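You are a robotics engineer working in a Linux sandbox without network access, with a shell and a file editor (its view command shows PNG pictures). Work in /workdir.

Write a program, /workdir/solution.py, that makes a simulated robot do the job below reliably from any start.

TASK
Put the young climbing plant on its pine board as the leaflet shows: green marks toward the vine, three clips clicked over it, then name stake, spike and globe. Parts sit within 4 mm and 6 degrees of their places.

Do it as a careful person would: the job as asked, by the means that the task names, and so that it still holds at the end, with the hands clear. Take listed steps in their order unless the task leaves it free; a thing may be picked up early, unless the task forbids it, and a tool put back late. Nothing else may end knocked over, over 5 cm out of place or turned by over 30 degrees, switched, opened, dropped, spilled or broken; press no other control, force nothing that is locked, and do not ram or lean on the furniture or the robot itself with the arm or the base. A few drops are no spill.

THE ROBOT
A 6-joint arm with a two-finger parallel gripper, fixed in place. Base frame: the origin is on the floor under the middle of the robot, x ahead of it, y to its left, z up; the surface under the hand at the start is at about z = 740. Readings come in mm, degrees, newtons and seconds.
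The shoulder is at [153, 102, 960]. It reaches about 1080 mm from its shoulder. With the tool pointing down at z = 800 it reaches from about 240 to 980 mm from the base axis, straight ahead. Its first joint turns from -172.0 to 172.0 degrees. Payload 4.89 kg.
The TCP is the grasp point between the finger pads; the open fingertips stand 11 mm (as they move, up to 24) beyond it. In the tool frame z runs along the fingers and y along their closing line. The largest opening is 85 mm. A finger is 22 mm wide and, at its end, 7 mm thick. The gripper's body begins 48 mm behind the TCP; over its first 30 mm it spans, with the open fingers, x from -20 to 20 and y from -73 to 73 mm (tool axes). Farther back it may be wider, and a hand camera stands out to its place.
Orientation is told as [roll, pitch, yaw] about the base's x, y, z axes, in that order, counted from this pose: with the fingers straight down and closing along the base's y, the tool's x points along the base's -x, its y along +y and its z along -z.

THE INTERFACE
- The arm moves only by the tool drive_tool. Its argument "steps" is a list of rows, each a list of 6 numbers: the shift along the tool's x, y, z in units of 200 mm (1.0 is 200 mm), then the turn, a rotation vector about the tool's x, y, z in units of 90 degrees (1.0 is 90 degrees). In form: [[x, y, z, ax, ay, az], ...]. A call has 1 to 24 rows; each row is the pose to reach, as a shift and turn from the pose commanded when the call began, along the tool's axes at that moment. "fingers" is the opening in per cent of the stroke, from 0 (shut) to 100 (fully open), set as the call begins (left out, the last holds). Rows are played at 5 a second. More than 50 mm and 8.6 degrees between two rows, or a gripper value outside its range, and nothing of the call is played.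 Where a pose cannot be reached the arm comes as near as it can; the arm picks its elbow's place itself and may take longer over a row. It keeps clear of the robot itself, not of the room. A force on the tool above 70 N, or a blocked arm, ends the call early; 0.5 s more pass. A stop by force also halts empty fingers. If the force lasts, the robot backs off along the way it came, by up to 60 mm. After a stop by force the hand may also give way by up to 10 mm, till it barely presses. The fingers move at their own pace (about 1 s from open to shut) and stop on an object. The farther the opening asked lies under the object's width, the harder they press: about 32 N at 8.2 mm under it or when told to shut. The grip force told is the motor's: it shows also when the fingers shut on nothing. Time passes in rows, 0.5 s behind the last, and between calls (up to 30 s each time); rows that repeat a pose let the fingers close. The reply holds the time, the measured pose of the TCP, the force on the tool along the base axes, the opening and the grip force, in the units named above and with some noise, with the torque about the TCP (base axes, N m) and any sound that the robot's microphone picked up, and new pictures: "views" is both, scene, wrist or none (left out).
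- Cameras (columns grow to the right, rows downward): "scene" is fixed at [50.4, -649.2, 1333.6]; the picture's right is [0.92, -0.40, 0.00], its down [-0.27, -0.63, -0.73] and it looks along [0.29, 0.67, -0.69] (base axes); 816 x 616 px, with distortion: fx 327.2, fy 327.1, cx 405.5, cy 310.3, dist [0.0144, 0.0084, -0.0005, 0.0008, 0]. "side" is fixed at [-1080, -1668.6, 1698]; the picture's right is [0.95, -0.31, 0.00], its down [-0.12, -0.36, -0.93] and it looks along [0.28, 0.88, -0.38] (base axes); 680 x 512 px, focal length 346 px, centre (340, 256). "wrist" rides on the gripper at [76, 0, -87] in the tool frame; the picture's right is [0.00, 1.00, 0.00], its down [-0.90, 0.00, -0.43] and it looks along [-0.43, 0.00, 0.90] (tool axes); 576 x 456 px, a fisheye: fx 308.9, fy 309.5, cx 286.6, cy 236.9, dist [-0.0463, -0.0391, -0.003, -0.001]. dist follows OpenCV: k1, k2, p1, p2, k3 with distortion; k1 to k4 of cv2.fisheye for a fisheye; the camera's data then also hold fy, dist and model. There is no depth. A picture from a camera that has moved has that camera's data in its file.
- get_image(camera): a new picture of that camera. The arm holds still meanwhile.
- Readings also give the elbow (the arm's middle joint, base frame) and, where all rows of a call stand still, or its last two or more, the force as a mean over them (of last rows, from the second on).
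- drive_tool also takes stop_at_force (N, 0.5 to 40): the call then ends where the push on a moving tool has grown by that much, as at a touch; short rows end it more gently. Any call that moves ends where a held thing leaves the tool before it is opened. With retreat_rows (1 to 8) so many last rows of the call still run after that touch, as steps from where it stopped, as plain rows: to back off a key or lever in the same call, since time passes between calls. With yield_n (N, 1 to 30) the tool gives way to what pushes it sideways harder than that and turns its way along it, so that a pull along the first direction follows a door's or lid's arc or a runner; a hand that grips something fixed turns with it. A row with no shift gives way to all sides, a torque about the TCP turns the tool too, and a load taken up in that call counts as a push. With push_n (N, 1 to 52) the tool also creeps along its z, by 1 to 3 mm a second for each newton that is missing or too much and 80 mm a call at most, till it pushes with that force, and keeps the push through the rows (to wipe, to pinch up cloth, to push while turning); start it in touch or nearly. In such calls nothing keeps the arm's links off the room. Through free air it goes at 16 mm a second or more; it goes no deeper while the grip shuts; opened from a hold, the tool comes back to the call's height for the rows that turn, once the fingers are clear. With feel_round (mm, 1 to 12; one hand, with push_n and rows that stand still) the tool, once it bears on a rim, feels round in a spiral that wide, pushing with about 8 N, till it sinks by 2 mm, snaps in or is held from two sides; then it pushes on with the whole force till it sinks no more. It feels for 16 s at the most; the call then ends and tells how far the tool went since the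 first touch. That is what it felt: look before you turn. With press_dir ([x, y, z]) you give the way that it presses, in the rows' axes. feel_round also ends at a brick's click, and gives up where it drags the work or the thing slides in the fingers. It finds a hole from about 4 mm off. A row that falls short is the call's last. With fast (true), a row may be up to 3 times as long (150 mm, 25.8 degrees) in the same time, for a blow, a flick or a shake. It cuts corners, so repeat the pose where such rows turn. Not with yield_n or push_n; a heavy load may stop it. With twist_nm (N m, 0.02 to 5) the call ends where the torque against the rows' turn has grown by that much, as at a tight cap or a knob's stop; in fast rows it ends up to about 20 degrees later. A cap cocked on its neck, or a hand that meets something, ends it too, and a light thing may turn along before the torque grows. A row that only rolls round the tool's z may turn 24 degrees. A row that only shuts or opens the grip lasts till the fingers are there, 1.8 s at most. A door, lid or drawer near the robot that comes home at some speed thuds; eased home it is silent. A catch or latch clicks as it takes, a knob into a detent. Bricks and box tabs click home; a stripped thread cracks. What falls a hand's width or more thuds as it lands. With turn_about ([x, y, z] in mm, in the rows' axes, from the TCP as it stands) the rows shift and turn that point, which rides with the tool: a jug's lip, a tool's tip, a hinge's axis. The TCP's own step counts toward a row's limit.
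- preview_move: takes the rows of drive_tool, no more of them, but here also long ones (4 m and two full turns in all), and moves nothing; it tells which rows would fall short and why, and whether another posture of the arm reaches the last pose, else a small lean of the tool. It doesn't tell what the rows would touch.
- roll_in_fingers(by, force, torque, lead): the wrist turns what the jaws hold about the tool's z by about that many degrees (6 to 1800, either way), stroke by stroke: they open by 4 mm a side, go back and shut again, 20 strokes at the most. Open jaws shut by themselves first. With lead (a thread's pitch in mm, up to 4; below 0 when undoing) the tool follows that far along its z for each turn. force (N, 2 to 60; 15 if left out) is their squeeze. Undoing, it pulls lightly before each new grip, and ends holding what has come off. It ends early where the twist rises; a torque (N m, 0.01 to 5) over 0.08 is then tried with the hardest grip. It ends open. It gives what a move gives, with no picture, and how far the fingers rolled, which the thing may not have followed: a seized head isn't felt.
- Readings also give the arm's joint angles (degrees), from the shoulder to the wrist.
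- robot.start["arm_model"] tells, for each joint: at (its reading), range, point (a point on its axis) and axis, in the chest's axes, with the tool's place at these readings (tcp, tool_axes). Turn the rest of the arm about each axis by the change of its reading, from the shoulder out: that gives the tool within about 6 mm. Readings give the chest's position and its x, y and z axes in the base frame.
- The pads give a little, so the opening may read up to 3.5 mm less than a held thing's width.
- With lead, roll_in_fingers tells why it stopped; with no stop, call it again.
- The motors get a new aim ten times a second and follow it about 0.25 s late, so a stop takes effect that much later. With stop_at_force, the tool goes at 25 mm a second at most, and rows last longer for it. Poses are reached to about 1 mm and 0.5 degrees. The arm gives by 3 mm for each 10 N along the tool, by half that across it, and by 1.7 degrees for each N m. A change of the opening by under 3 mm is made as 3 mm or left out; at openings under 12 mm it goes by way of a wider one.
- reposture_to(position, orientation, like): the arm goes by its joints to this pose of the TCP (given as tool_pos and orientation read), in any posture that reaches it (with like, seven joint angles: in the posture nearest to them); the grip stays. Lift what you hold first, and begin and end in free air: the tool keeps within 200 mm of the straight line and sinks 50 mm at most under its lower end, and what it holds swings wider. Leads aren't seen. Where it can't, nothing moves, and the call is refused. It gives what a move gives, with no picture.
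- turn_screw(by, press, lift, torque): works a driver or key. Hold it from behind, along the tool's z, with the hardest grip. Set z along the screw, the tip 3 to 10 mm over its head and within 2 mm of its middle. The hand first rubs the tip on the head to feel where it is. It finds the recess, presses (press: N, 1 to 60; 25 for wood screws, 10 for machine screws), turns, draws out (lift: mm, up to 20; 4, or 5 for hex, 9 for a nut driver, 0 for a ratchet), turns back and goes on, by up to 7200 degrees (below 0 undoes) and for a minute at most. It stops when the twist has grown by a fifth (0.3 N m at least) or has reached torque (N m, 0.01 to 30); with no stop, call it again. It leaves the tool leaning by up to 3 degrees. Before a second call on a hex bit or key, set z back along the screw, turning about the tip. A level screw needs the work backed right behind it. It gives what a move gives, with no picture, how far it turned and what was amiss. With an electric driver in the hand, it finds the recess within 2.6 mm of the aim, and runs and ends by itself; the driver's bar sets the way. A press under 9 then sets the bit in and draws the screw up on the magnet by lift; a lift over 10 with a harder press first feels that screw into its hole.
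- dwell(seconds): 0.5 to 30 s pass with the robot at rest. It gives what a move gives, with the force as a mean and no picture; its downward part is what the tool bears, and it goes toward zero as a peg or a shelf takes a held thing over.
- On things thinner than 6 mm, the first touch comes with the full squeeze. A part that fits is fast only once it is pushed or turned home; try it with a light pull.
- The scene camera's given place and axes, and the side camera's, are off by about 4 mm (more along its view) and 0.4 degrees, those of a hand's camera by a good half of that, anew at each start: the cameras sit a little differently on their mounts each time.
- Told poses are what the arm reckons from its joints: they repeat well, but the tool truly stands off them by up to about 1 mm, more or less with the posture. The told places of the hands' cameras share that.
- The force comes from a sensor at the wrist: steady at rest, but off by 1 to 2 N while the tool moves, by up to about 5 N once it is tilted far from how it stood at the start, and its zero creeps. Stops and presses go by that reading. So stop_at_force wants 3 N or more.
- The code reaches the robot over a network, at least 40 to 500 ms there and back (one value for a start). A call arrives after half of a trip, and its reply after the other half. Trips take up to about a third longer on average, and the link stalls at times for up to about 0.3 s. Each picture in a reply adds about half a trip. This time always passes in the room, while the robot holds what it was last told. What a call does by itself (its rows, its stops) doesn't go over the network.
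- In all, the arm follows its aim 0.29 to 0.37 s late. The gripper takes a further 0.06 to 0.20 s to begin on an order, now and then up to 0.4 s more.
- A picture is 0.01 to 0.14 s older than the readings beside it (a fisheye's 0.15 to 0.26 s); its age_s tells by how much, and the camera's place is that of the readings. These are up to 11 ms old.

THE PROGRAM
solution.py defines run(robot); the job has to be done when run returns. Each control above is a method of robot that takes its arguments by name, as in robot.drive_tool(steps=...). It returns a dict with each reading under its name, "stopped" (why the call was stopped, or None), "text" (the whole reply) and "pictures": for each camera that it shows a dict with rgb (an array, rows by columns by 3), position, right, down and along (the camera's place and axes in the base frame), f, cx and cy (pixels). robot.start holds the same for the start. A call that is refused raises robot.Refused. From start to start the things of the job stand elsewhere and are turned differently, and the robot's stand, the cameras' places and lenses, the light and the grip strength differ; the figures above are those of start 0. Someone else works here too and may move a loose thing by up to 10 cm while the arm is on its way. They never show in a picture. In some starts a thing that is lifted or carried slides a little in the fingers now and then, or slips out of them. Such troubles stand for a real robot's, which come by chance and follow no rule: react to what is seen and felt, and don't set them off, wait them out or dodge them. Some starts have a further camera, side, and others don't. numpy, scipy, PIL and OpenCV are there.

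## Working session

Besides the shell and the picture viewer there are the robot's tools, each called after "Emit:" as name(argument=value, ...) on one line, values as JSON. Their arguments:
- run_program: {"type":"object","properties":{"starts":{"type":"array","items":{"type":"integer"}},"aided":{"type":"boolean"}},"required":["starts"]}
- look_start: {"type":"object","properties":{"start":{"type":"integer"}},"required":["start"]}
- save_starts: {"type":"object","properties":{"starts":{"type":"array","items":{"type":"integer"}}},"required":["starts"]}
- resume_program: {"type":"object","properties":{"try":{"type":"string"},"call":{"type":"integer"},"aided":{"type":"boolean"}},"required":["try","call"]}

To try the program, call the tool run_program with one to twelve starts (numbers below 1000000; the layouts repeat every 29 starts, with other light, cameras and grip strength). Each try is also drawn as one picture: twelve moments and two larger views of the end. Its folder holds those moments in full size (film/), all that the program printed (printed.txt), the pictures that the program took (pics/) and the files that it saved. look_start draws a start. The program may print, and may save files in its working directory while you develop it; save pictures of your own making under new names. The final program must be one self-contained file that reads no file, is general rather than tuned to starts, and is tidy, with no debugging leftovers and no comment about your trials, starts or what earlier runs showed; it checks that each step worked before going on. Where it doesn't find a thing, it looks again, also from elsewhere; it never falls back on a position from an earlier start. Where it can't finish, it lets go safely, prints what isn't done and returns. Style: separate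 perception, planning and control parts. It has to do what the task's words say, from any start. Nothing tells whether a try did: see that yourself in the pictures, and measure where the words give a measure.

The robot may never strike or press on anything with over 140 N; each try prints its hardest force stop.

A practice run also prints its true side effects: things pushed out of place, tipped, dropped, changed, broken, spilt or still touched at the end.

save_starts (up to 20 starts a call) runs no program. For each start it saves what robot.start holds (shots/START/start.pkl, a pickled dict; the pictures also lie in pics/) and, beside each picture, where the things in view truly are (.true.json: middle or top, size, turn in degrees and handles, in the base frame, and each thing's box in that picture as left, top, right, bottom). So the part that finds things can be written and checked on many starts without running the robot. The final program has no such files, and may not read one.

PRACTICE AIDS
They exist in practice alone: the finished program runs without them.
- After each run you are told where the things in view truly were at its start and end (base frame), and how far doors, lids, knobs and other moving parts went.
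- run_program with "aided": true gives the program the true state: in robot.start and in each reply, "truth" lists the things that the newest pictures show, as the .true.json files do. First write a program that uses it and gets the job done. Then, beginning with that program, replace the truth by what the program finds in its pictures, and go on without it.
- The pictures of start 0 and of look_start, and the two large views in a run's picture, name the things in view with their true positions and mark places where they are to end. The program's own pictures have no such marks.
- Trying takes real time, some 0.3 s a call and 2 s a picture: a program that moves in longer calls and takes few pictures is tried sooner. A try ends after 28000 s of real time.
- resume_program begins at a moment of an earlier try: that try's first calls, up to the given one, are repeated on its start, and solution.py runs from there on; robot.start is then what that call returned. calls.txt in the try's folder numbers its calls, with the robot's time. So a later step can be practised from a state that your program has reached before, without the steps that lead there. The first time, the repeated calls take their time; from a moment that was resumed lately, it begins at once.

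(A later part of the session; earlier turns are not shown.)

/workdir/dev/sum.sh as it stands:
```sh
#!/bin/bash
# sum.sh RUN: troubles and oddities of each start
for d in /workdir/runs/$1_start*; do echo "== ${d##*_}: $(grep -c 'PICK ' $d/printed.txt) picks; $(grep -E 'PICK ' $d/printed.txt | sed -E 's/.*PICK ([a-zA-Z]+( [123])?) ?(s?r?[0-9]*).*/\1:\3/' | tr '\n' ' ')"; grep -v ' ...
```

Emit:
run_program(starts=[142,104,160,161,162,163,164,165,166,167,168,169], aided=true)

```text
start 142: the program ran to its end; ended at 859 s after 402 calls; force stops 0; side effects: none; picture: runs/087_start142/film.png
truly, at the start (base frame, mm): filled nursery pot middle [583.0, -202.0, 811.0], turned 138.0 degrees; notched pine board middle [415.0, 42.0, 767.0], turned 2.0 degrees; young climbing plant middle [561.0, 87.0, 918.0], turned -88.0 degrees; white name stake middle [452.0, -517.0, 797.0], turned -88.0 degrees; clay watering spike middle [572.0, -396.0, 788.0], turned 4.0 degrees; blue watering globe middle [527.0, -568.0, 797.0], turned 133.0 degrees; green vine clip middle [446.0, -422.0, 756.0], turned -81.0 degrees; green vine clip middle [490.0, -368.0, 756.0], turned 27.0 degrees; green vine clip middle [407.0, -547.0, 756.0], turned -168.0 degrees; staking kit board middle [532.0, -164.0, 761.0], turned -88.0 degrees
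truly, at the end (base frame, mm): filled nursery pot middle [617.0, -209.0, 811.0], turned -23.0 degrees; notched pine board middle [628.0, -181.0, 979.0], turned -23.0 degrees; young climbing plant middle [613.0, -215.0, 980.0], turned -22.0 degrees; white name stake middle [561.0, -221.0, 868.0], turned 157.0 degrees; clay watering spike middle [649.0, -253.0, 843.0], turned 114.0 degrees; blue watering globe middle [649.0, -252.0, 892.0], turned -121.0 degrees; green vine clip middle [623.0, -193.0, 924.0], turned -23.0 degrees; green vine clip middle [623.0, -193.0, 1064.0], turned -23.0 degrees; green vine clip middle [623.0, -193.0, 994.0], turned -23.0 degrees
truly, parts that move: mailer left front ear turns from 90 (shut) to 0 (open) degrees: -0 at the start, -0 to -0 on the way, -0 at the end; mailer front wall turns from 90 (shut) to 0 (open) degrees: 0 at the start, 0 to 0 on the way, 0 at the end; mailer left inner wall turns from 90 (shut) to 0 (open) degrees: 0 at the start, 0 to 0 on the way, 0 at the end; mailer left outer wall turns from 90 (shut) to 0 (open) degrees: -0 at the start, -0 to -0 on the way, -0 at the end; mailer right front ear turns from 90 (shut) to 0 (open) degrees: -0 at the start, -0 to -0 on the way, -0 at the end; mailer right outer wall turns from 90 (shut) to 0 (open) degrees: -0 at the start, -0 to -0 on the way, -0 at the end; mailer right inner wall turns from 90 (shut) to 0 (open) degrees: 0 at the start, 0 to 0 on the way, 0 at the end
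sert<seat F [-0.5  0.1 -1.7] w 47.6 g 10.4 p [642.0, -260.4, 948.8] 
[398 850s]  move line<insert<seat F [-0.2  0.6 -1.1] w 47.6 g 10.9 p [642.3, -260.4, 925.2] stopped in row 8: the force on the tool changed by as much as was aske
[399 852s]  move grip<release<insert F [-0.2  0.6 -0.8] w 56.8 g 0.0 p [642.3, -260.4, 925.2] 
[401 854s] track pot ok 0.82/59 e[1.6 2.1 0. ] y0.4 t0/0 sits<seat
[401 854s] track spike ok 0.94/46 e[ 1.6  0.9 -1.2] y0.0 t1/0 sits<seat
[401 854s] track globe ok 0.76/115 e[ 2.6  1.9 -0.6] y0.0 t2/0 sits<seat
[401 854s] SITS globe True [0.7 2.3]
[402 859s] END cpu 165

start 104: the program ran to its end; ended at 832 s after 381 calls; force stops 0; side effects: none; picture: runs/087_start104/film.png
truly, at the start (base frame, mm): filled nursery pot middle [456.0, 501.0, 811.0], turned -43.0 degrees; notched pine board middle [197.0, 533.0, 767.0], turned 47.0 degrees; young climbing plant middle [270.0, 668.0, 918.0], turned -43.0 degrees; white name stake middle [617.0, 161.0, 797.0], turned -43.0 degrees; clay watering spike middle [590.0, 411.0, 788.0], turned 123.0 degrees; blue watering globe middle [723.0, 190.0, 797.0], turned 47.0 degrees; green vine clip middle [267.0, 539.0, 756.0], turned -121.0 degrees; green vine clip middle [308.0, 532.0, 756.0], turned 44.0 degrees; green vine clip middle [594.0, 76.0, 753.0], turned 138.0 degrees; staking kit board middle [425.0, 468.0, 761.0], turned -43.0 degrees
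truly, at the end (base frame, mm): filled nursery pot middle [455.0, 503.0, 811.0], turned 60.0 degrees; notched pine board middle [429.0, 517.0, 979.0], turned 61.0 degrees; young climbing plant middle [462.0, 499.0, 980.0], turned 61.0 degrees; white name stake middle [461.0, 445.0, 868.0], turned 61.0 degrees; clay watering spike middle [502.0, 530.0, 843.0], turned -158.0 degrees; blue watering globe middle [501.0, 530.0, 892.0], turned 176.0 degrees; green vine clip middle [440.0, 510.0, 994.0], turned 61.0 degrees; green vine clip middle [440.0, 510.0, 924.0], turned 61.0 degrees; green vine clip middle [440.0, 510.0, 1064.0], turned 61.0 degrees
ine<insert<seat F [3.8 2.7 1. ] w 47.6 g 11.3 p [509.7, 519.9, 920.4] stopped in row 8: the force on the tool changed by as much as was aske
[378 824s]  move grip<release<insert F [3.5 2.4 0.4] w 56.8 g 0.0 p [509.7, 519.9, 920.4] 
[380 826s] track pot ok 0.96/49 e[-1.   0.1  0.8] y0.8 t0/0 sits<seat
[380 826s] track spike ok 0.99/33 e[-0.1 -0.  -0.5] y0.0 t0/0 sits<seat
[380 826s] track globe ok 0.88/117 e[-2.   2.4  0.1] y0.0 t4/0 sits<seat
[380 826s] SITS globe True [0.9 3.6]
[381 832s]  move rise<stand_clear F [-0.2 -0.5  0.8] w 56.8 g 0.1 p [466.9, 407.9, 1260.1] 
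[381 832s] END cpu 133

start 160: the program ran to its end; ended at 867 s after 365 calls; force stops 0; side effects: none; picture: runs/087_start160/film.png
truly, at the start (base frame, mm): filled nursery pot middle [674.0, 45.0, 811.0], turned -149.0 degrees; notched pine board middle [403.0, 49.0, 767.0], turned 45.0 degrees; young climbing plant middle [479.0, 182.0, 918.0], turned -45.0 degrees; white name stake middle [812.0, -334.0, 797.0], turned -45.0 degrees; clay watering spike middle [798.0, -78.0, 788.0], turned -110.0 degrees; blue watering globe middle [847.0, -246.0, 797.0], turned -129.0 degrees; green vine clip middle [753.0, -385.0, 754.0], turned 151.0 degrees; green vine clip middle [764.0, -229.0, 756.0], turned 124.0 degrees; green vine clip middle [877.0, -68.0, 756.0], turned 87.0 degrees
truly, at the end (base frame, mm): filled nursery pot middle [675.0, 47.0, 811.0], turned 5.0 degrees; notched pine board middle [672.0, 76.0, 979.0], turned 5.0 degrees; young climbing plant middle [675.0, 38.0, 980.0], turned 5.0 degrees; white name stake middle [630.0, 10.0, 868.0], turned 5.0 degrees; clay watering spike middle [724.0, 23.0, 843.0], turned -71.0 degrees; blue watering globe middle [724.0, 24.0, 892.0], turned -24.0 degrees; green vine clip middle [673.0, 63.0, 994.0], turned 5.0 degrees; green vine clip middle [673.0, 63.0, 1064.0], turned 5.0 degrees; green vine clip middle [673.0, 64.0, 924.0], turned 5.0 degrees
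<insert<seat F [ 0.3  1.  -2.7] w 47.7 g 11.1 p [719.8, 11.3, 945.0] 
[361 857s]  move line<insert<seat F [ 0.7  0.5 -0.1] w 47.7 g 11.8 p [720.3, 11.6, 920.5] stopped in row 8: the force on the tool changed by as much as was aske
[362 859s]  move grip<release<insert F [ 0.4  0.8 -0.6] w 57.0 g 0.1 p [720.2, 11.6, 920.5] 
[364 861s] track pot ok 0.86/57 e[-0.6  0.8  1. ] y0.6 t0/0 sits<seat
[364 861s] track spike ok 0.98/41 e[-0.1  1.  -0.9] y0.0 t0/0 sits<seat
[364 861s] track globe ok 0.93/118 e[ 0.3  2.1 -0.5] y0.0 t2/0 sits<seat
[364 861s] SITS globe True [0.6 2.3]
[365 867s] END cpu 114

start 161: the program ran to its end; ended at 853 s after 431 calls; force stops 0; side effects: none; picture: runs/087_start161/film.png
truly, at the start (base frame, mm): filled nursery pot middle [611.0, 248.0, 811.0], turned 168.0 degrees; notched pine board middle [330.0, 250.0, 767.0], turned 47.0 degrees; young climbing plant middle [401.0, 386.0, 918.0], turned -43.0 degrees; white name stake middle [755.0, -116.0, 797.0], turned -43.0 degrees; clay watering spike middle [659.0, 37.0, 788.0], turned -104.0 degrees; blue watering globe middle [836.0, -8.0, 797.0], turned 152.0 degrees; green vine clip middle [738.0, 34.0, 756.0], turned 60.0 degrees; green vine clip middle [544.0, 47.0, 756.0], turned -53.0 degrees; green vine clip middle [626.0, -64.0, 756.0], turned -61.0 degrees; staking kit board middle [559.0, 189.0, 761.0], turned -43.0 degrees
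truly, at the end (base frame, mm): filled nursery pot middle [606.0, 251.0, 811.0], turned 25.0 degrees; notched pine board middle [594.0, 278.0, 979.0], turned 25.0 degrees; young climbing plant middle [609.0, 244.0, 980.0], turned 26.0 degrees; white name stake middle [577.0, 201.0, 868.0], turned 25.0 degrees; clay watering spike middle [660.0, 246.0, 843.0], turned 23.0 degrees; blue watering globe middle [660.0, 246.0, 892.0], turned -99.0 degrees; green vine clip middle [599.0, 266.0, 924.0], turned 25.0 degrees; green vine clip middle [599.0, 266.0, 994.0], turned 25.0 degrees; green vine clip middle [599.0, 266.0, 1064.0], turned 25.0 degrees
nsert<seat F [-2.4  1.6 -2.2] w 47.5 g 16.1 p [660.1, 234.1, 920.4] stopped in row 9: the force on the tool changed by as much as was aske
[428 846s]  move grip<release<insert F [-2.4  1.8 -2.8] w 56.3 g 0.1 p [660.1, 234.1, 920.4] 
[430 848s] track pot ok 0.92/53 e[-0.   1.   0.2] y0.2 t0/0 sits<seat
[430 848s] track spike ok 1.0/32 e[ 0.3  0.7 -1.3] y0.0 t1/0 sits<seat
[430 848s] track globe ok 0.89/114 e[-0.5  3.4 -1. ] y0.0 t3/0 sits<seat
[430 848s] SITS globe True [0.5 2.9]
[431 853s]  move rise<stand_clear F [ 0.  -0.1 -0.3] w 56.3 g 0.1 p [599.2, 160.8, 1260.2] 
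[431 853s] END cpu 133

start 162: the program ran to its end; ended at 706 s after 346 calls; force stops 0; side effects: none; picture: runs/087_start162/film.png
truly, at the start (base frame, mm): filled nursery pot middle [456.0, 501.0, 811.0], turned -43.0 degrees; notched pine board middle [197.0, 533.0, 767.0], turned 47.0 degrees; young climbing plant middle [270.0, 668.0, 918.0], turned -43.0 degrees; white name stake middle [617.0, 161.0, 797.0], turned -43.0 degrees; clay watering spike middle [590.0, 411.0, 788.0], turned 123.0 degrees; blue watering globe middle [723.0, 190.0, 797.0], turned 47.0 degrees; green vine clip middle [267.0, 539.0, 756.0], turned -121.0 degrees; green vine clip middle [308.0, 532.0, 756.0], turned 44.0 degrees; green vine clip middle [594.0, 76.0, 753.0], turned 138.0 degrees; staking kit board middle [425.0, 468.0, 761.0], turned -43.0 degrees
truly, at the end (base frame, mm): filled nursery pot middle [458.0, 501.0, 811.0], turned 60.0 degrees; notched pine board middle [432.0, 515.0, 979.0], turned 60.0 degrees; young climbing plant middle [464.0, 496.0, 980.0], turned 61.0 degrees; white name stake middle [463.0, 443.0, 868.0], turned 60.0 degrees; clay watering spike middle [505.0, 528.0, 843.0], turned -159.0 degrees; blue watering globe middle [504.0, 528.0, 892.0], turned 177.0 degrees; green vine clip middle [443.0, 508.0, 1064.0], turned 60.0 degrees; green vine clip middle [443.0, 508.0, 924.0], turned 60.0 degrees; green vine clip middle [443.0, 508.0, 994.0], turned 60.0 degrees
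sert<seat F [-1.   1.6  1. ] w 47.6 g 13.3 p [511.1, 519.6, 942.6] 
[342 696s]  move line<insert<seat F [-0.9  1.1  2.5] w 47.6 g 13.2 p [511.4, 519.6, 919.7] stopped in row 9: the force on the tool changed by as much as was aske
[343 698s]  move grip<release<insert F [-1.1  1.   2. ] w 56.4 g 0.0 p [511.3, 519.6, 919.7] 
[345 700s] track pot ok 0.96/49 e[-0.8  0.1 -0.8] y1.1 t0/0 sits<seat
[345 700s] track spike ok 0.96/34 e[-0.3  0.3 -1.7] y0.0 t0/0 sits<seat
[345 700s] track globe ok 0.88/111 e[-2.6  2.9 -1.4] y0.0 t4/0 sits<seat
[345 700s] SITS globe True [0.8 4.3]
[346 706s] END cpu 109

start 163: the program ran to its end; ended at 851 s after 368 calls; force stops 0; side effects: none; picture: runs/087_start163/film.png
truly, at the start (base frame, mm): filled nursery pot middle [510.0, -614.0, 811.0], turned 9.0 degrees; notched pine board middle [320.0, -350.0, 767.0], turned 0.0 degrees; young climbing plant middle [468.0, -310.0, 918.0], turned -90.0 degrees; white name stake middle [338.0, -910.0, 797.0], turned -90.0 degrees; clay watering spike middle [430.0, -761.0, 788.0], turned -34.0 degrees; blue watering globe middle [534.0, -828.0, 797.0], turned -37.0 degrees; green vine clip middle [385.0, -438.0, 756.0], turned -89.0 degrees; green vine clip middle [278.0, -685.0, 756.0], turned 112.0 degrees; green vine clip middle [377.0, -708.0, 756.0], turned 142.0 degrees
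truly, at the end (base frame, mm): filled nursery pot middle [510.0, -613.0, 811.0], turned -54.0 degrees; notched pine board middle [534.0, -596.0, 979.0], turned -52.0 degrees; young climbing plant middle [503.0, -618.0, 980.0], turned -53.0 degrees; white name stake middle [455.0, -595.0, 868.0], turned -54.0 degrees; clay watering spike middle [515.0, -667.0, 843.0], turned 22.0 degrees; blue watering globe middle [516.0, -667.0, 892.0], turned 9.0 degrees; green vine clip middle [524.0, -604.0, 924.0], turned -52.0 degrees; green vine clip middle [524.0, -604.0, 1064.0], turned -52.0 degrees; green vine clip middle [524.0, -604.0, 994.0], turned -52.0 degrees
sert<seat F [-0.4  1.  -2.1] w 47.6 g 10.6 p [504.7, -669.6, 944.0] 
[364 840s]  move line<insert<seat F [ 0.4  0.6 -0.4] w 47.6 g 11.0 p [504.8, -669.6, 920.4] stopped in row 8: the force on the tool changed by as much as was aske
[365 842s]  move grip<release<insert F [ 0.5  0.9 -0.9] w 56.8 g 0.0 p [504.9, -669.6, 920.4] 
[367 845s] track pot ok 0.95/52 e[0.1 1.1 0.6] y1.7 t0/0 sits<seat
[367 845s] track spike ok 0.97/38 e[ 1.1  0.4 -1.1] y0.0 t0/0 sits<seat
[367 845s] track globe ok 0.84/115 e[ 2.1  1.3 -0.7] y0.0 t2/0 sits<seat
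[367 845s] SITS globe True [0.5 2.4]
[368 850s] END cpu 105

start 164: the program ran to its end; ended at 727 s after 378 calls; force stops 0; side effects: none; picture: runs/087_start164/film.png
truly, at the start (base frame, mm): filled nursery pot middle [774.0, -58.0, 811.0], turned -149.0 degrees; notched pine board middle [446.0, 9.0, 767.0], turned 44.0 degrees; young climbing plant middle [524.0, 141.0, 918.0], turned -46.0 degrees; white name stake middle [851.0, -379.0, 797.0], turned -46.0 degrees; clay watering spike middle [777.0, -235.0, 788.0], turned -34.0 degrees; blue watering globe middle [966.0, -230.0, 797.0], turned 145.0 degrees; green vine clip middle [837.0, -470.0, 754.0], turned -117.0 degrees; green vine clip middle [695.0, -205.0, 756.0], turned 21.0 degrees; green vine clip middle [617.0, -206.0, 756.0], turned 85.0 degrees
truly, at the end (base frame, mm): filled nursery pot middle [776.0, -58.0, 811.0], turned -5.0 degrees; notched pine board middle [778.0, -28.0, 979.0], turned -5.0 degrees; young climbing plant middle [776.0, -66.0, 980.0], turned -3.0 degrees; white name stake middle [727.0, -87.0, 868.0], turned -5.0 degrees; clay watering spike middle [821.0, -89.0, 843.0], turned 46.0 degrees; blue watering globe middle [821.0, -88.0, 892.0], turned -150.0 degrees; green vine clip middle [777.0, -41.0, 1064.0], turned -5.0 degrees; green vine clip middle [777.0, -41.0, 924.0], turned -5.0 degrees; green vine clip middle [777.0, -41.0, 994.0], turned -5.0 degrees
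insert<seat F [-0.8 -1.7 -2.5] w 47.6 g 15.8 p [816.2, -99.4, 920.5] stopped in row 9: the force on the tool changed by as much as was aske
[375 720s]  move grip<release<insert F [-0.9 -1.8 -3.4] w 56.4 g 0.0 p [816.1, -99.4, 920.5] 
[377 722s] track pot ok 0.94/53 e[0.5 1.1 0.5] y0.8 t0/0 sits<seat
[377 722s] track spike ok 0.97/39 e[ 0.3  0.1 -0.7] y0.0 t0/0 sits<seat
[377 722s] track globe ok 0.88/116 e[ 1.4  1.5 -0.5] y0.0 t3/0 sits<seat
[377 722s] SITS globe True [0.4 3.1]
[378 727s]  move rise<stand_clear F [-0.6 -0.3  0.1] w 56.4 g 0.0 p [609.2, -116.0, 1260.1] 
[378 727s] END cpu 109

start 165: the program ran to its end; ended at 718 s after 354 calls; force stops 0; side effects: none; picture: runs/087_start165/film.png
truly, at the start (base frame, mm): filled nursery pot middle [767.0, -95.0, 811.0], turned -45.0 degrees; notched pine board middle [509.0, -57.0, 767.0], turned 45.0 degrees; young climbing plant middle [586.0, 76.0, 918.0], turned -45.0 degrees; white name stake middle [918.0, -440.0, 797.0], turned -45.0 degrees; clay watering spike middle [663.0, -238.0, 788.0], turned -90.0 degrees; blue watering globe middle [985.0, -275.0, 797.0], turned -91.0 degrees; green vine clip middle [814.0, -246.0, 756.0], turned -68.0 degrees; green vine clip middle [830.0, -182.0, 756.0], turned -64.0 degrees; green vine clip middle [810.0, -378.0, 756.0], turned 106.0 degrees
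truly, at the end (base frame, mm): filled nursery pot middle [769.0, -94.0, 811.0], turned -3.0 degrees; notched pine board middle [771.0, -65.0, 979.0], turned -3.0 degrees; young climbing plant middle [769.0, -102.0, 980.0], turned -2.0 degrees; white name stake middle [721.0, -125.0, 868.0], turned -2.0 degrees; clay watering spike middle [815.0, -126.0, 843.0], turned 26.0 degrees; blue watering globe middle [815.0, -126.0, 892.0], turned -24.0 degrees; green vine clip middle [770.0, -78.0, 994.0], turned -3.0 degrees; green vine clip middle [770.0, -77.0, 924.0], turned -3.0 degrees; green vine clip middle [770.0, -78.0, 1064.0], turned -3.0 degrees
e<insert<seat F [ 2.   0.6 -0.6] w 47.6 g 11.9 p [810.6, -134.6, 944.8] 
[350 708s]  move line<insert<seat F [ 1.7 -0.1  1.2] w 47.6 g 11.6 p [810.9, -134.7, 920.5] stopped in row 8: the force on the tool changed by as much as was aske
[351 710s]  move grip<release<insert F [1.8 0.1 0.7] w 56.8 g 0.1 p [810.9, -134.7, 920.5] 
[353 713s] track pot ok 0.78/59 e[0.1 1.4 0. ] y0.4 t0/0 sits<seat
[353 713s] track spike ok 0.9/41 e[ 0.   1.7 -1.4] y0.0 t1/0 sits<seat
[353 713s] track globe ok 0.84/117 e[ 0.7  2.3 -0.6] y0.0 t1/0 sits<seat
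[353 713s] SITS globe True [1.1 1.1]
[354 718s] END cpu 120

start 166: the program ran to its end; ended at 761 s after 372 calls; force stops 0; side effects: none; picture: runs/087_start166/film.png
truly, at the start (base frame, mm): filled nursery pot middle [828.0, -85.0, 811.0], turned -45.0 degrees; notched pine board middle [570.0, -45.0, 767.0], turned 45.0 degrees; young climbing plant middle [647.0, 88.0, 918.0], turned -45.0 degrees; white name stake middle [977.0, -430.0, 797.0], turned -45.0 degrees; clay watering spike middle [919.0, -228.0, 788.0], turned 32.0 degrees; blue watering globe middle [1004.0, -341.0, 797.0], turned 119.0 degrees; green vine clip middle [956.0, -123.0, 756.0], turned -144.0 degrees; green vine clip middle [932.0, -457.0, 756.0], turned -17.0 degrees; green vine clip middle [845.0, -243.0, 756.0], turned 144.0 degrees
truly, at the end (base frame, mm): filled nursery pot middle [829.0, -86.0, 811.0], turned -11.0 degrees; notched pine board middle [835.0, -57.0, 979.0], turned -11.0 degrees; young climbing plant middle [827.0, -94.0, 980.0], turned -11.0 degrees; white name stake middle [777.0, -109.0, 868.0], turned -11.0 degrees; clay watering spike middle [870.0, -122.0, 843.0], turned 75.0 degrees; blue watering globe middle [870.0, -122.0, 892.0], turned -153.0 degrees; green vine clip middle [832.0, -69.0, 994.0], turned -11.0 degrees; green vine clip middle [832.0, -69.0, 1064.0], turned -11.0 degrees; green vine clip middle [832.0, -69.0, 924.0], turned -11.0 degrees
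truly, parts that move: mailer right front ear turns from 90 (shut) to 0 (open) degrees: -0 at the start, -0 to -0 on the way, -0 at the end; mailer front wall turns from 90 (shut) to 0 (open) degrees: 0 at the start, 0 to 0 on the way, 0 at the end; mailer right inner wall turns from 90 (shut) to 0 (open) degrees: 0 at the start, 0 to 0 on the way, 0 at the end; mailer right outer wall turns from 90 (shut) to 0 (open) degrees: -0 at the start, -0 to -0 on the way, -0 at the end; mailer left front ear turns from 90 (shut) to 0 (open) degrees: -0 at the start, -0 to -0 on the way, -0 at the end; mailer left inner wall turns from 90 (shut) to 0 (open) degrees: 0 at the start, 0 to 0 on the way, 0 at the end; mailer left outer wall turns from 90 (shut) to 0 (open) degrees: -0 at the start, -0 to -0 on the way, -0 at the end
insert<seat F [-4.   2.2 -2.2] w 47.6 g 15.7 p [863.5, -131.4, 920.3] stopped in row 8: the force on the tool changed by as much as was aske
[369 753s]  move grip<release<insert F [-4.   2.1 -3.2] w 56.4 g 0.0 p [863.5, -131.4, 920.3] 
[371 756s] track pot ok 0.93/52 e[0.3 1.6 0.6] y0.4 t0/0 sits<seat
[371 756s] track spike ok 1.0/34 e[ 1.   1.3 -1.1] y0.0 t1/0 sits<seat
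[371 756s] track globe ok 0.9/116 e[ 1.9  2.9 -0.3] y0.0 t2/0 sits<seat
[371 756s] SITS globe True [0.8 2.1]
[372 761s]  move rise<stand_clear F [-0.3 -0.7 -0.2] w 56.4 g 0.2 p [606.1, -129.1, 1260.2] 
[372 761s] END cpu 105

start 167: the program ran to its end; ended at 796 s after 391 calls; force stops 0; side effects: none; picture: runs/087_start167/film.png
truly, at the start (base frame, mm): filled nursery pot middle [600.0, -106.0, 811.0], turned 32.0 degrees; notched pine board middle [420.0, 142.0, 767.0], turned 1.0 degrees; young climbing plant middle [568.0, 184.0, 918.0], turned -89.0 degrees; white name stake middle [448.0, -418.0, 797.0], turned -89.0 degrees; clay watering spike middle [562.0, -284.0, 788.0], turned -175.0 degrees; blue watering globe middle [605.0, -417.0, 797.0], turned -125.0 degrees; green vine clip middle [666.0, -308.0, 756.0], turned -126.0 degrees; green vine clip middle [414.0, -161.0, 756.0], turned 98.0 degrees; green vine clip middle [478.0, -377.0, 756.0], turned -64.0 degrees; staking kit board middle [534.0, -66.0, 761.0], turned -89.0 degrees; staking leaflet middle [876.0, -248.0, 873.0], turned -77.0 degrees
truly, at the end (base frame, mm): filled nursery pot middle [633.0, -111.0, 811.0], turned -12.0 degrees; notched pine board middle [640.0, -81.0, 979.0], turned -12.0 degrees; young climbing plant middle [632.0, -119.0, 980.0], turned -11.0 degrees; white name stake middle [581.0, -133.0, 868.0], turned -12.0 degrees; clay watering spike middle [674.0, -147.0, 843.0], turned -53.0 degrees; blue watering globe middle [674.0, -147.0, 892.0], turned -23.0 degrees; green vine clip middle [637.0, -94.0, 924.0], turned -12.0 degrees; green vine clip middle [637.0, -94.0, 994.0], turned -12.0 degrees; green vine clip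 middle [637.0, -94.0, 1064.0], turned -12.0 degrees
sert<seat F [ 0.1 -1.9 -0.5] w 47.5 g 16.2 p [666.7, -157.4, 947.4] 
[387 787s]  move line<insert<seat F [ 0.7 -1.1  1.3] w 47.5 g 16.2 p [667.1, -157.4, 922.8] stopped in row 8: the force on the tool changed by as much as was aske
[388 789s]  move grip<release<insert F [ 0.6 -1.3  0.6] w 56.2 g 0.0 p [667.1, -157.4, 922.8] 
[390 792s] track pot ok 0.87/57 e[0.6 1.8 0.8] y0.8 t0/0 sits<seat
[390 792s] track spike ok 0.92/40 e[ 0.   0.3 -1.1] y0.0 t0/0 sits<seat
[390 792s] track globe ok 0.91/108 e[ 1.7  2.  -0.9] y0.0 t3/0 sits<seat
[390 792s] SITS globe True [1.  2.6]
[391 796s] END cpu 133

start 168: the program ran to its end; ended at 668 s after 314 calls; force stops 0; side effects: none; picture: runs/087_start168/film.png
truly, at the start (base frame, mm): filled nursery pot middle [732.0, 11.0, 811.0], turned -45.0 degrees; notched pine board middle [474.0, 49.0, 767.0], turned 45.0 degrees; young climbing plant middle [550.0, 182.0, 918.0], turned -45.0 degrees; white name stake middle [882.0, -334.0, 797.0], turned -45.0 degrees; clay watering spike middle [804.0, -83.0, 788.0], turned -58.0 degrees; blue watering globe middle [1016.0, -268.0, 797.0], turned -52.0 degrees; green vine clip middle [831.0, -234.0, 756.0], turned -68.0 degrees; green vine clip middle [630.0, -123.0, 756.0], turned -66.0 degrees; green vine clip middle [801.0, -316.0, 756.0], turned -116.0 degrees; staking kit board middle [700.0, -21.0, 761.0], turned -45.0 degrees
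truly, at the end (base frame, mm): filled nursery pot middle [733.0, 13.0, 811.0], turned 9.0 degrees; notched pine board middle [728.0, 42.0, 979.0], turned 9.0 degrees; young climbing plant middle [735.0, 4.0, 980.0], turned 10.0 degrees; white name stake middle [692.0, -28.0, 868.0], turned 10.0 degrees; clay watering spike middle [784.0, -6.0, 843.0], turned -58.0 degrees; blue watering globe middle [785.0, -6.0, 892.0], turned 42.0 degrees; green vine clip middle [731.0, 30.0, 994.0], turned 9.0 degrees; green vine clip middle [731.0, 30.0, 924.0], turned 9.0 degrees; green vine clip middle [731.0, 30.0, 1064.0], turned 9.0 degrees
truly, parts that move: mailer left front ear turns from 90 (shut) to 0 (open) degrees: -0 at the start, -0 to -0 on the way, -0 at the end; mailer front wall turns from 90 (shut) to 0 (open) degrees: 0 at the start, 0 to 0 on the way, 0 at the end; mailer left inner wall turns from 90 (shut) to 0 (open) degrees: 0 at the start, 0 to 0 on the way, 0 at the end; mailer left outer wall turns from 90 (shut) to 0 (open) degrees: -0 at the start, -0 to -0 on the way, -0 at the end; mailer right front ear turns from 90 (shut) to 0 (open) degrees: -0 at the start, -0 to -0 on the way, -0 at the end; mailer right outer wall turns from 90 (shut) to 0 (open) degrees: -0 at the start, -0 to -0 on the way, -0 at the end; mailer right inner wall turns from 90 (shut) to 0 (open) degrees: 0 at the start, 0 to 0 on the way, 0 at the end
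<insert<seat F [-1.   0.5 -2. ] w 47.7 g 20.0 p [782.4, -16.8, 944.9] 
[310 658s]  move line<insert<seat F [-1.1  0.9 -0.6] w 47.7 g 19.7 p [782.0, -16.8, 921.1] stopped in row 9: the force on the tool changed by as much as was aske
[311 660s]  move grip<release<insert F [-1.3  1.  -1.2] w 56.4 g 0.1 p [782.0, -16.8, 921.1] 
[313 662s] track pot ok 0.85/59 e[0.1 1.2 1.1] y1.2 t0/0 sits<seat
[313 662s] track spike ok 0.95/39 e[ 0.5  0.4 -0.7] y0.0 t0/0 sits<seat
[313 662s] track globe ok 0.81/112 e[ 0.2  3.4 -0.4] y0.0 t3/0 sits<seat
[313 662s] SITS globe True [0.6 3.2]
[314 668s] END cpu 106

start 169: the program ran to its end; ended at 721 s after 354 calls; force stops 0; side effects: none; picture: runs/087_start169/film.png
truly, at the start (base frame, mm): filled nursery pot middle [714.0, -43.0, 811.0], turned 140.0 degrees; notched pine board middle [433.0, -6.0, 767.0], turned 47.0 degrees; young climbing plant middle [506.0, 129.0, 918.0], turned -43.0 degrees; white name stake middle [852.0, -378.0, 797.0], turned -43.0 degrees; clay watering spike middle [782.0, -402.0, 788.0], turned -88.0 degrees; blue watering globe middle [862.0, -225.0, 797.0], turned -31.0 degrees; green vine clip middle [803.0, -141.0, 756.0], turned 19.0 degrees; green vine clip middle [876.0, -433.0, 756.0], turned 174.0 degrees; green vine clip middle [648.0, -268.0, 756.0], turned -67.0 degrees
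truly, at the end (base frame, mm): filled nursery pot middle [711.0, -40.0, 811.0], turned 23.0 degrees; notched pine board middle [700.0, -13.0, 979.0], turned 23.0 degrees; young climbing plant middle [715.0, -48.0, 980.0], turned 24.0 degrees; white name stake middle [681.0, -89.0, 868.0], turned 24.0 degrees; clay watering spike middle [766.0, -46.0, 843.0], turned 53.0 degrees; blue watering globe middle [766.0, -46.0, 892.0], turned 77.0 degrees; green vine clip middle [705.0, -24.0, 924.0], turned 23.0 degrees; green vine clip middle [705.0, -25.0, 1064.0], turned 23.0 degrees; green vine clip middle [705.0, -25.0, 994.0], turned 23.0 degrees
truly, parts that move: mailer right front ear turns from 90 (shut) to 0 (open) degrees: -0 at the start, -0 to -0 on the way, -0 at the end; mailer front wall turns from 90 (shut) to 0 (open) degrees: 0 at the start, 0 to 0 on the way, 0 at the end; mailer left front ear turns from 90 (shut) to 0 (open) degrees: -0 at the start, -0 to -0 on the way, -0 at the end
sert<seat F [-1.5  0.7  2.5] w 47.7 g 15.5 p [766.0, -58.2, 945.2] 
[349 709s]  move line<insert<seat F [-0.6 -0.1  4.2] w 47.7 g 15.8 p [766.2, -58.1, 921.8] stopped in row 9: the force on the tool changed by as much as was aske
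[350 711s]  move grip<release<insert F [-1.   0.1  3.5] w 56.3 g 0.1 p [766.1, -58.1, 921.8] 
[352 713s] track pot ok 0.88/56 e[-0.4  2.1  0.3] y1.4 t0/0 sits<seat
[352 713s] track spike ok 0.92/39 e[-0.5  1.4 -1.1] y0.0 t1/0 sits<seat
[352 713s] track globe ok 0.74/114 e[-0.1  4.  -0.6] y0.0 t3/0 sits<seat
[352 713s] SITS globe True [0.8 2.6]
[354 721s] END cpu 123
```

```bash
cd /workdir && bash dev/sum.sh 087 2>&1 | tail -60; cat dev/mk.sh; wc -l src/* solution.py
```

```text
== start104: 9 picks; clip 1:s30 board:8 plant:0 clip 1:0 clip 2:1 clip 3:3 stake:0 spike:0 globe:0 
[19 77s] FALLEN clip 3 NO 0.58/90  refind<follow_up
== start142: 10 picks; board:0 plant:0 clip 1:0 clip 2:0 clip 2:0 clip 3:s1 clip 3:0 stake:0 spike:0 globe:0 
clip 2: the clip 2 does not go in
== start160: 10 picks; clip 2:s1 board:0 plant 1: clip 1:0 clip 2:3 clip 3:s1 clip 3:0 stake 1: spike:0 globe:0 
== start161: 12 picks; clip 1:s15 clip 2:s0 board:0 plant:0 clip 1:0 clip 1:s8 clip 1:0 clip 2:0 clip 3:3 stake 1: spike:0 globe:0 
clip 1: it slipped out of the fingers
== start162: 9 picks; clip 1:s30 board:8 plant:0 clip 1:0 clip 2:3 clip 3:1 stake:0 spike:0 globe:0 
== start163: 11 picks; clip 1:s0 clip 2:s27 clip 3:s0 board:0 plant:0 clip 1:0 clip 2:0 clip 3:0 stake:0 spike:0 globe:0 
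== start164: 11 picks; clip 1:s1 clip 2:s1 board:0 plant:0 clip 1:0 clip 2:0 clip 3:s36 clip 3:0 stake 1: spike:0 globe:0 
== start165: 10 picks; clip 1:sr574 board:0 plant:0 clip 1:0 clip 2:0 clip 3:s1 clip 3:0 stake:0 spike:0 globe:0 
[35 105s] FALLEN clip 1 NO 0.53/101  refind<locate
== start166: 11 picks; clip 1:s1 clip 2:s1 board:0 plant:0 clip 1:0 clip 2:0 clip 3:s36 clip 3:0 stake:6 spike:0 globe:0 
== start167: 12 picks; clip 1:s0 clip 2:s3 board:0 plant:0 clip 1:0 clip 2:0 clip 2:3 clip 3:s0 clip 3:0 stake 1: spike:0 globe:0 
clearing: it slipped out of the fingers
clip 2: the arm was held up
[182 389s]  move travel<pick<pick F [ 2.  -2.9 -0.4] w 25.8 g 0.0 p [431.8, -104.1, 814.8]  out of reach, approached as far as the arm can: row 18 (row 18: the arm would meet the robot's body; short b
[193 423s]  move travel<pick<pick F [ 2.1 -1.7 -1. ] w 25.8 g 0.1 p [407.9, -151.3, 827.8]  out of reach, approached as far as the arm can: row 12 (row 12: the arm would meet the robot's body; short b
== start168: 10 picks; board:0 plant:0 clip 1:0 FAILED: clip 1:0 clip 2:0 clip 3:0 stake 1: spike:0 globe:0 
== start169: 10 picks; clip 1:s42 board:0 plant:0 clip 1:0 clip 2:0 clip 3:s72 clip 3:0 stake 1: spike:0 globe:0 
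#!/bin/bash
# mk.sh [experiment]: dev/lib.py and solution.py from src/
cd /workdir; cat $(ls src/[0-8]*.py) dev/devlib.py > dev/lib.py
if [ -n "$1" ]; then cat dev/lib.py dev/$1.py > solution.py; else cat src/*.py > solution.py; fi
   212 src/10_geometry.py
   165 src/20_parts.py
   321 src/30_vision.py
   155 src/35_search.py
    94 src/36_volume.py
   311 src/37_scene.py
   165 src/40_arm.py
   199 src/45_world.py
   495 src/50_plans.py
   109 src/60_control.py
   339 src/70_handling.py
   260 src/90_job.py
  2930 solution.py
  5755 total
```

```bash
cd /workdir && grep -n -i -E "FAILED|held up|slipped|Not done|out of reach" runs/087_start168/printed.txt runs/087_start167/printed.txt runs/087_start142/printed.txt | cut -c1-400; echo; sed -n 1,400p src/90_job.py
```

```text
runs/087_start168/printed.txt:66:[85 219s] PICK FAILED
runs/087_start167/printed.txt:45:clearing: it slipped out of the fingers
runs/087_start167/printed.txt:130:[182 389s]  move travel<pick<pick F [ 2.  -2.9 -0.4] w 25.8 g 0.0 p [431.8, -104.1, 814.8]  out of reach, approached as far as the arm can: row 18 (row 18: the arm would meet the robot's body; short by 6.0 mm and 3.0 degrees) [-28.4, 36.7, 0.0, 159.6, 238.3, 101.6, 7.6]
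runs/087_start167/printed.txt:131:clip 2: the arm was held up
runs/087_start167/printed.txt:144:[193 423s]  move travel<pick<pick F [ 2.1 -1.7 -1. ] w 25.8 g 0.1 p [407.9, -151.3, 827.8]  out of reach, approached as far as the arm can: row 12 (row 12: the arm would meet the robot's body; short by 5.0 mm and 1.0 degrees) [-44.6, 10.9, 0.0, 158.9, 198.5, 89.3, -1.6]



# ======================================================================================
# The job
# ======================================================================================

class Job(Handler):
    """The steps of the leaflet, each checked before the next."""

    def __init__(self, robot):
        super().__init__(robot)
        self.done, self.trouble = [], None

    def find_bench(self):
        """Rises above everything and finds the mat and the parts."""
        arm, scene, views = self.arm, self.scene, []
        arm.line(Pose((*arm.aim.p[:2], max(1200, arm.aim.p[2])), arm.aim.R), 30, fingers=100)
        first = float(np.clip(bearing(arm.aim.p), -35, 55))
        for yaw in [first] + sorted((-40, 10, 60), key=lambda yaw: abs(yaw - first))[1:]:
            if self.travel(Pose(500 * heading(yaw) + 1260 * Z, tool_axes(yaw))):
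                views.append(self.look())
                mat, score = find_mat(views)
                if score > 0.7:
                    break
        if not views or score < 0.35:
            raise Trouble("could not find the mat")
        self.lens.cast = colour_cast(views, mat)
        scene.mat = mat
        views = self.survey()
        self.lens.centre_on_pads(views)
        scene.fit_mat(views, 12.0)
        self.lens.cast = colour_cast(views, scene.mat)
        scene.leaflet = find_leaflet(views, scene.mat)
        missing = [name for name in PARTS if not scene.find(name, views)]
        for name in sorted(missing, key=lambda name: name not in UNSEEN_FLOORS):
            if name in UNSEEN_FLOORS:
                self.search(name)
            else:
                self.follow_up(name, views)
        self.locate("pot")

    def turn_pot(self):
        """Turns the pot by its rim till the arm can reach every step of the job."""
        arm, scene = self.arm, self.scene
        for leeway in (8, 4, 4, 3, 2, 1, 0):
            pot = scene.poses["pot"]
            goal = best_pot_pose(self.world, pot, scene.potted)
            shift, turn = pot.gap_to(goal)
            if shift < 8 and turn < 1.5 or stays_in_reach(self.world, pot, leeway):
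                return
            stroke = rim_stroke(self.world, pot, goal, scene.potted)
            if stroke is None or not self.travel(stroke[0].backed(55), RIM_SPREAD):
                raise Trouble("found no way to turn the pot")
            if scene.track("pot", [self.look("pot")]) and pot.gap_to(scene.poses["pot"])[0] < 4:
                arm.line(stroke[0], 6, stop_at_force=5)
                if 2 < arm.grip(0) < 9:
                    held = arm.pose.inverse() @ pot
                    arm.play(stroke[1:] + stroke[-1:])
                    scene.place("pot", arm.pose @ held)
                arm.grip(RIM_SPREAD)
                arm.line(arm.aim.backed(55), 15)
            self.locate("pot")
        raise Trouble("the pot would not turn")

    def clear_round_pot(self):
        """Moves those parts into the open that would be hard to take once board and plant stand in the pot."""
        poses = self.scene.poses
        for name in CLIPS + ROUND:
            for _ in range(3):
                if name not in poses or flat(poses[name].p - poses["pot"].p) > 260:
                    break
                later = once_planted(self.world, poses["pot"])
                room = best_room(pick_options(later, name, poses[name], GRASPS[kind_of(name)]))
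                if room >= ROOMY or not self.make_room(name, room):
                    break

    def sight_seat(self, name, view):
        """The seat of a part, from a fresh fit of what it goes into; the pot can only be fitted from above its soil."""
        scene, parent = self.scene, parent_of(name)
        seen = not overlooks(view.tool, scene.poses["pot"]) or scene.track("pot", [view], 3.0)
        if parent != "pot":
            seen = scene.track(parent, [view], 4.0)
        if not seen:
            raise Moved(f"the {parent} is not where it was")
        return seat_of(name, scene.poses)

    def seat(self, name):
        """Takes a part, puts it in its place and looks whether it sits there.

        A crooked one is set a second time; one that won't go in is put down, to be taken afresh.
        """
        scene, entry = self.scene, ENTRIES[kind_of(name)]
        for again in (False, True):
            if name in scene.potted and self.sits(name):
                return
            if scene.held != name:
                self.take(name)
            if not overlooks(self.tool_for(seat_of(name, scene.poses) @ entry.outside[0]), scene.poses["pot"]):
                self.locate("pot")
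            if not self.travel(self.tool_for(seat_of(name, scene.poses) @ entry.outside[0])):
                raise Trouble(f"found no way to bring the {name} to the pot")
            if not self.insert(entry, functools.partial(self.sight_seat, name)):
                self.back_out()
                self.set_aside()
                raise Trouble(f"the {name} does not go in")
        if not self.sits(name):
            print(f"The {name} may sit crooked.")

    def sits(self, name):
        """Whether a part that has been let go in the pot is within its tolerance, by one view or, in doubt, by more."""
        scene, views = self.scene, []
        for wish in [None] + SIDE_VIEWS:
            if wish is None:
                view = self.look(name)
            else:
                distance, yaw, lean = wish
                view = self.look_at(scene.landmark(name), distance, scene.poses["pot"].yaw + yaw, lean, name)
            if view is None:
                continue
            scene.track("pot", [view], 3.0)
            if parent_of(name) != "pot":
                scene.track(parent_of(name), [view], 4.0)
            if scene.track(name, views + [view]):
                views.append(view)
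                shift, turn = misfit(name, scene.poses)
                if name in CLIPS + ROUND or shift < 3.8 and turn < (3.5 if len(views) == 1 else 5.0):
                    return True
        if not views:
            self.last_known[name] = scene.landmark(name)
            scene.forget(name)
            raise Trouble(f"the {name} is not in its place")
        return False

    def easiest_clip(self, name):
        """Gives the name of the next clip to the loose one that is easiest to take."""
        def ease(other):
            to_take, to_shift = (max((room for *_, room in self.options(other, grasps)), default=0)
                                 for grasps in (GRASPS["clip"], SHIFTING_GRASPS["clip"][:6]))
            return 2 * min(to_take, 10) + min(to_shift, 10)

        loose = [other for other in CLIPS if other in self.scene.poses and other not in self.scene.potted]
        if name in loose:
            self.scene.swap(name, max(loose, key=ease))

    def click(self, name):
        """Squeezes a seated clip and the board together till the clip snaps home."""
        scene, pinch = self.scene, PINCHES[name]
        for checked in (False, True, True):
            if not any(self.travel(standoff, pinch.spread) for standoff in pinch_standoffs(self.world, name, scene.poses)):
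                raise Trouble(f"found no way to squeeze {name}")
            view = self.look()
            self.sight_seat(name, view)
            if (scene.track(name, [view], 3.0) or checked) and self.squeeze(pinch_pose(name, scene.poses), pinch):
                return scene.place(name, seat_of(name, scene.poses))
            self.sits(name)
        raise Trouble(f"{name} did not click")

    def squeeze(self, tool, pinch):
        """Goes in from the standoff, squeezes harder step by step and comes out again. Whether a snap was heard."""
        arm = self.arm
        standoff, heard = arm.aim, len(arm.sounds)
        arm.settle(tool.backed(30))
        arm.line(tool, 5, stop_at_force=5)
        for depth in (3.5, 7, 10.5, 14) if arm.pose.gap_to(tool)[0] < 3 else ():
            if not arm.has_heard("snap", heard):
                arm.grip(pinch.width - depth)
        arm.grip(pinch.spread)
        arm.line(standoff, 12)
        return arm.has_heard("snap", heard)

    def fit_clip(self, name):
        if name not in self.scene.potted:
            if self.scene.held != name:
                self.easiest_clip(name)
            self.seat(name)
        self.click(name)

    def attempt(self, label, step, *names):
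        """Runs a step; after trouble, gets clear and runs it again."""
        for _ in range(5):
            try:
                self.recover()
                step(*names)
                self.done.append(label)
                return
            except Trouble as trouble:
                print(f"{label}: {trouble}")
                self.trouble = trouble
        raise self.trouble

    def recover(self):
        """Gets clear after trouble, if there was any, and brings the scene up to date."""
        scene, trouble, self.trouble = self.scene, self.trouble, None
        if trouble is None:
            return
        if isinstance(trouble, Dropped):
            return self.get_clear_of_dropped()
        self.back_out()
        if "pot" in scene.poses and (isinstance(trouble, Moved) or not scene.held):
            self.locate("pot")
            to_do = [name for name in PARTS[1:] if name not in self.done]
            if "pot" in self.done and assembly_room(self.known_world, scene.poses["pot"], to_do) < 0:
                if scene.held:
                    self.set_aside()
                self.turn_pot()

    def get_clear_of_dropped(self):
        """Draws the hand away from a part that has left the fingers, and notes where to look for that."""
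        arm, scene, name = self.arm, self.scene, self.scene.held
        last = arm.pose @ scene.hold
        seat = seat_of(name, scene.poses) if parent_of(name) in scene.poses else None
        seated = seat is not None and flat(last.p - seat.p) < 6
        scene.released(seat if seated else None, seated)
        middle = last(SHAPES[kind_of(name)].centre)
        over_pot = flat(middle - scene.poses["pot"].p) < POT_RADIUS
        self.last_known[name] = np.append(middle[:2], MAT_TOP + 30 + SOIL * over_pot)
        if name in ("board", "plant") and not seated:
            self.withdraw()
            if name == "plant":
                self.shed_plant()
        else:
            arm.grip(GRASPS[kind_of(name)][0].width + ENTRIES[kind_of(name)].slack)
            self.back_out()

    def work(self):
        self.attempt("look", self.find_bench)
        self.attempt("pot", self.turn_pot)
        self.attempt("clearing", self.clear_round_pot)
        for name in PARTS[1:]:
            self.attempt(name, self.fit_clip if name in CLIPS else self.seat, name)

    def let_go(self):
        """Lowers the held part where it is till it bears, and opens the fingers."""
        arm = self.arm
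        arm.line(Pose((*arm.aim.p[:2], MAT_TOP), arm.aim.R), 5, stop_at_force=4)
        arm.release(arm.opening + 14)
        self.scene.released(arm.pose @ self.scene.hold)
        self.back_out()

    def stand_clear(self):
        """Puts down whatever is still held, and takes the hand up and away."""
        first = self.get_clear_of_dropped if isinstance(self.trouble, Dropped) else self.back_out
        self.trouble = None
        for step, holding in ((first, False), (self.set_aside, True), (self.let_go, True), (self.rise, False)):
            try:
                if self.scene.held or not holding:
                    step()
            except Dropped:
                self.scene.released(None)
            except Trouble as trouble:
                print(f"Standing clear: {trouble}")


def run(robot):
    job = Job(robot)
    try:
        job.work()
    except Trouble:
        print("Not done:", ", ".join(name for name in PARTS[1:] if name not in job.done))
    job.stand_clear()
```

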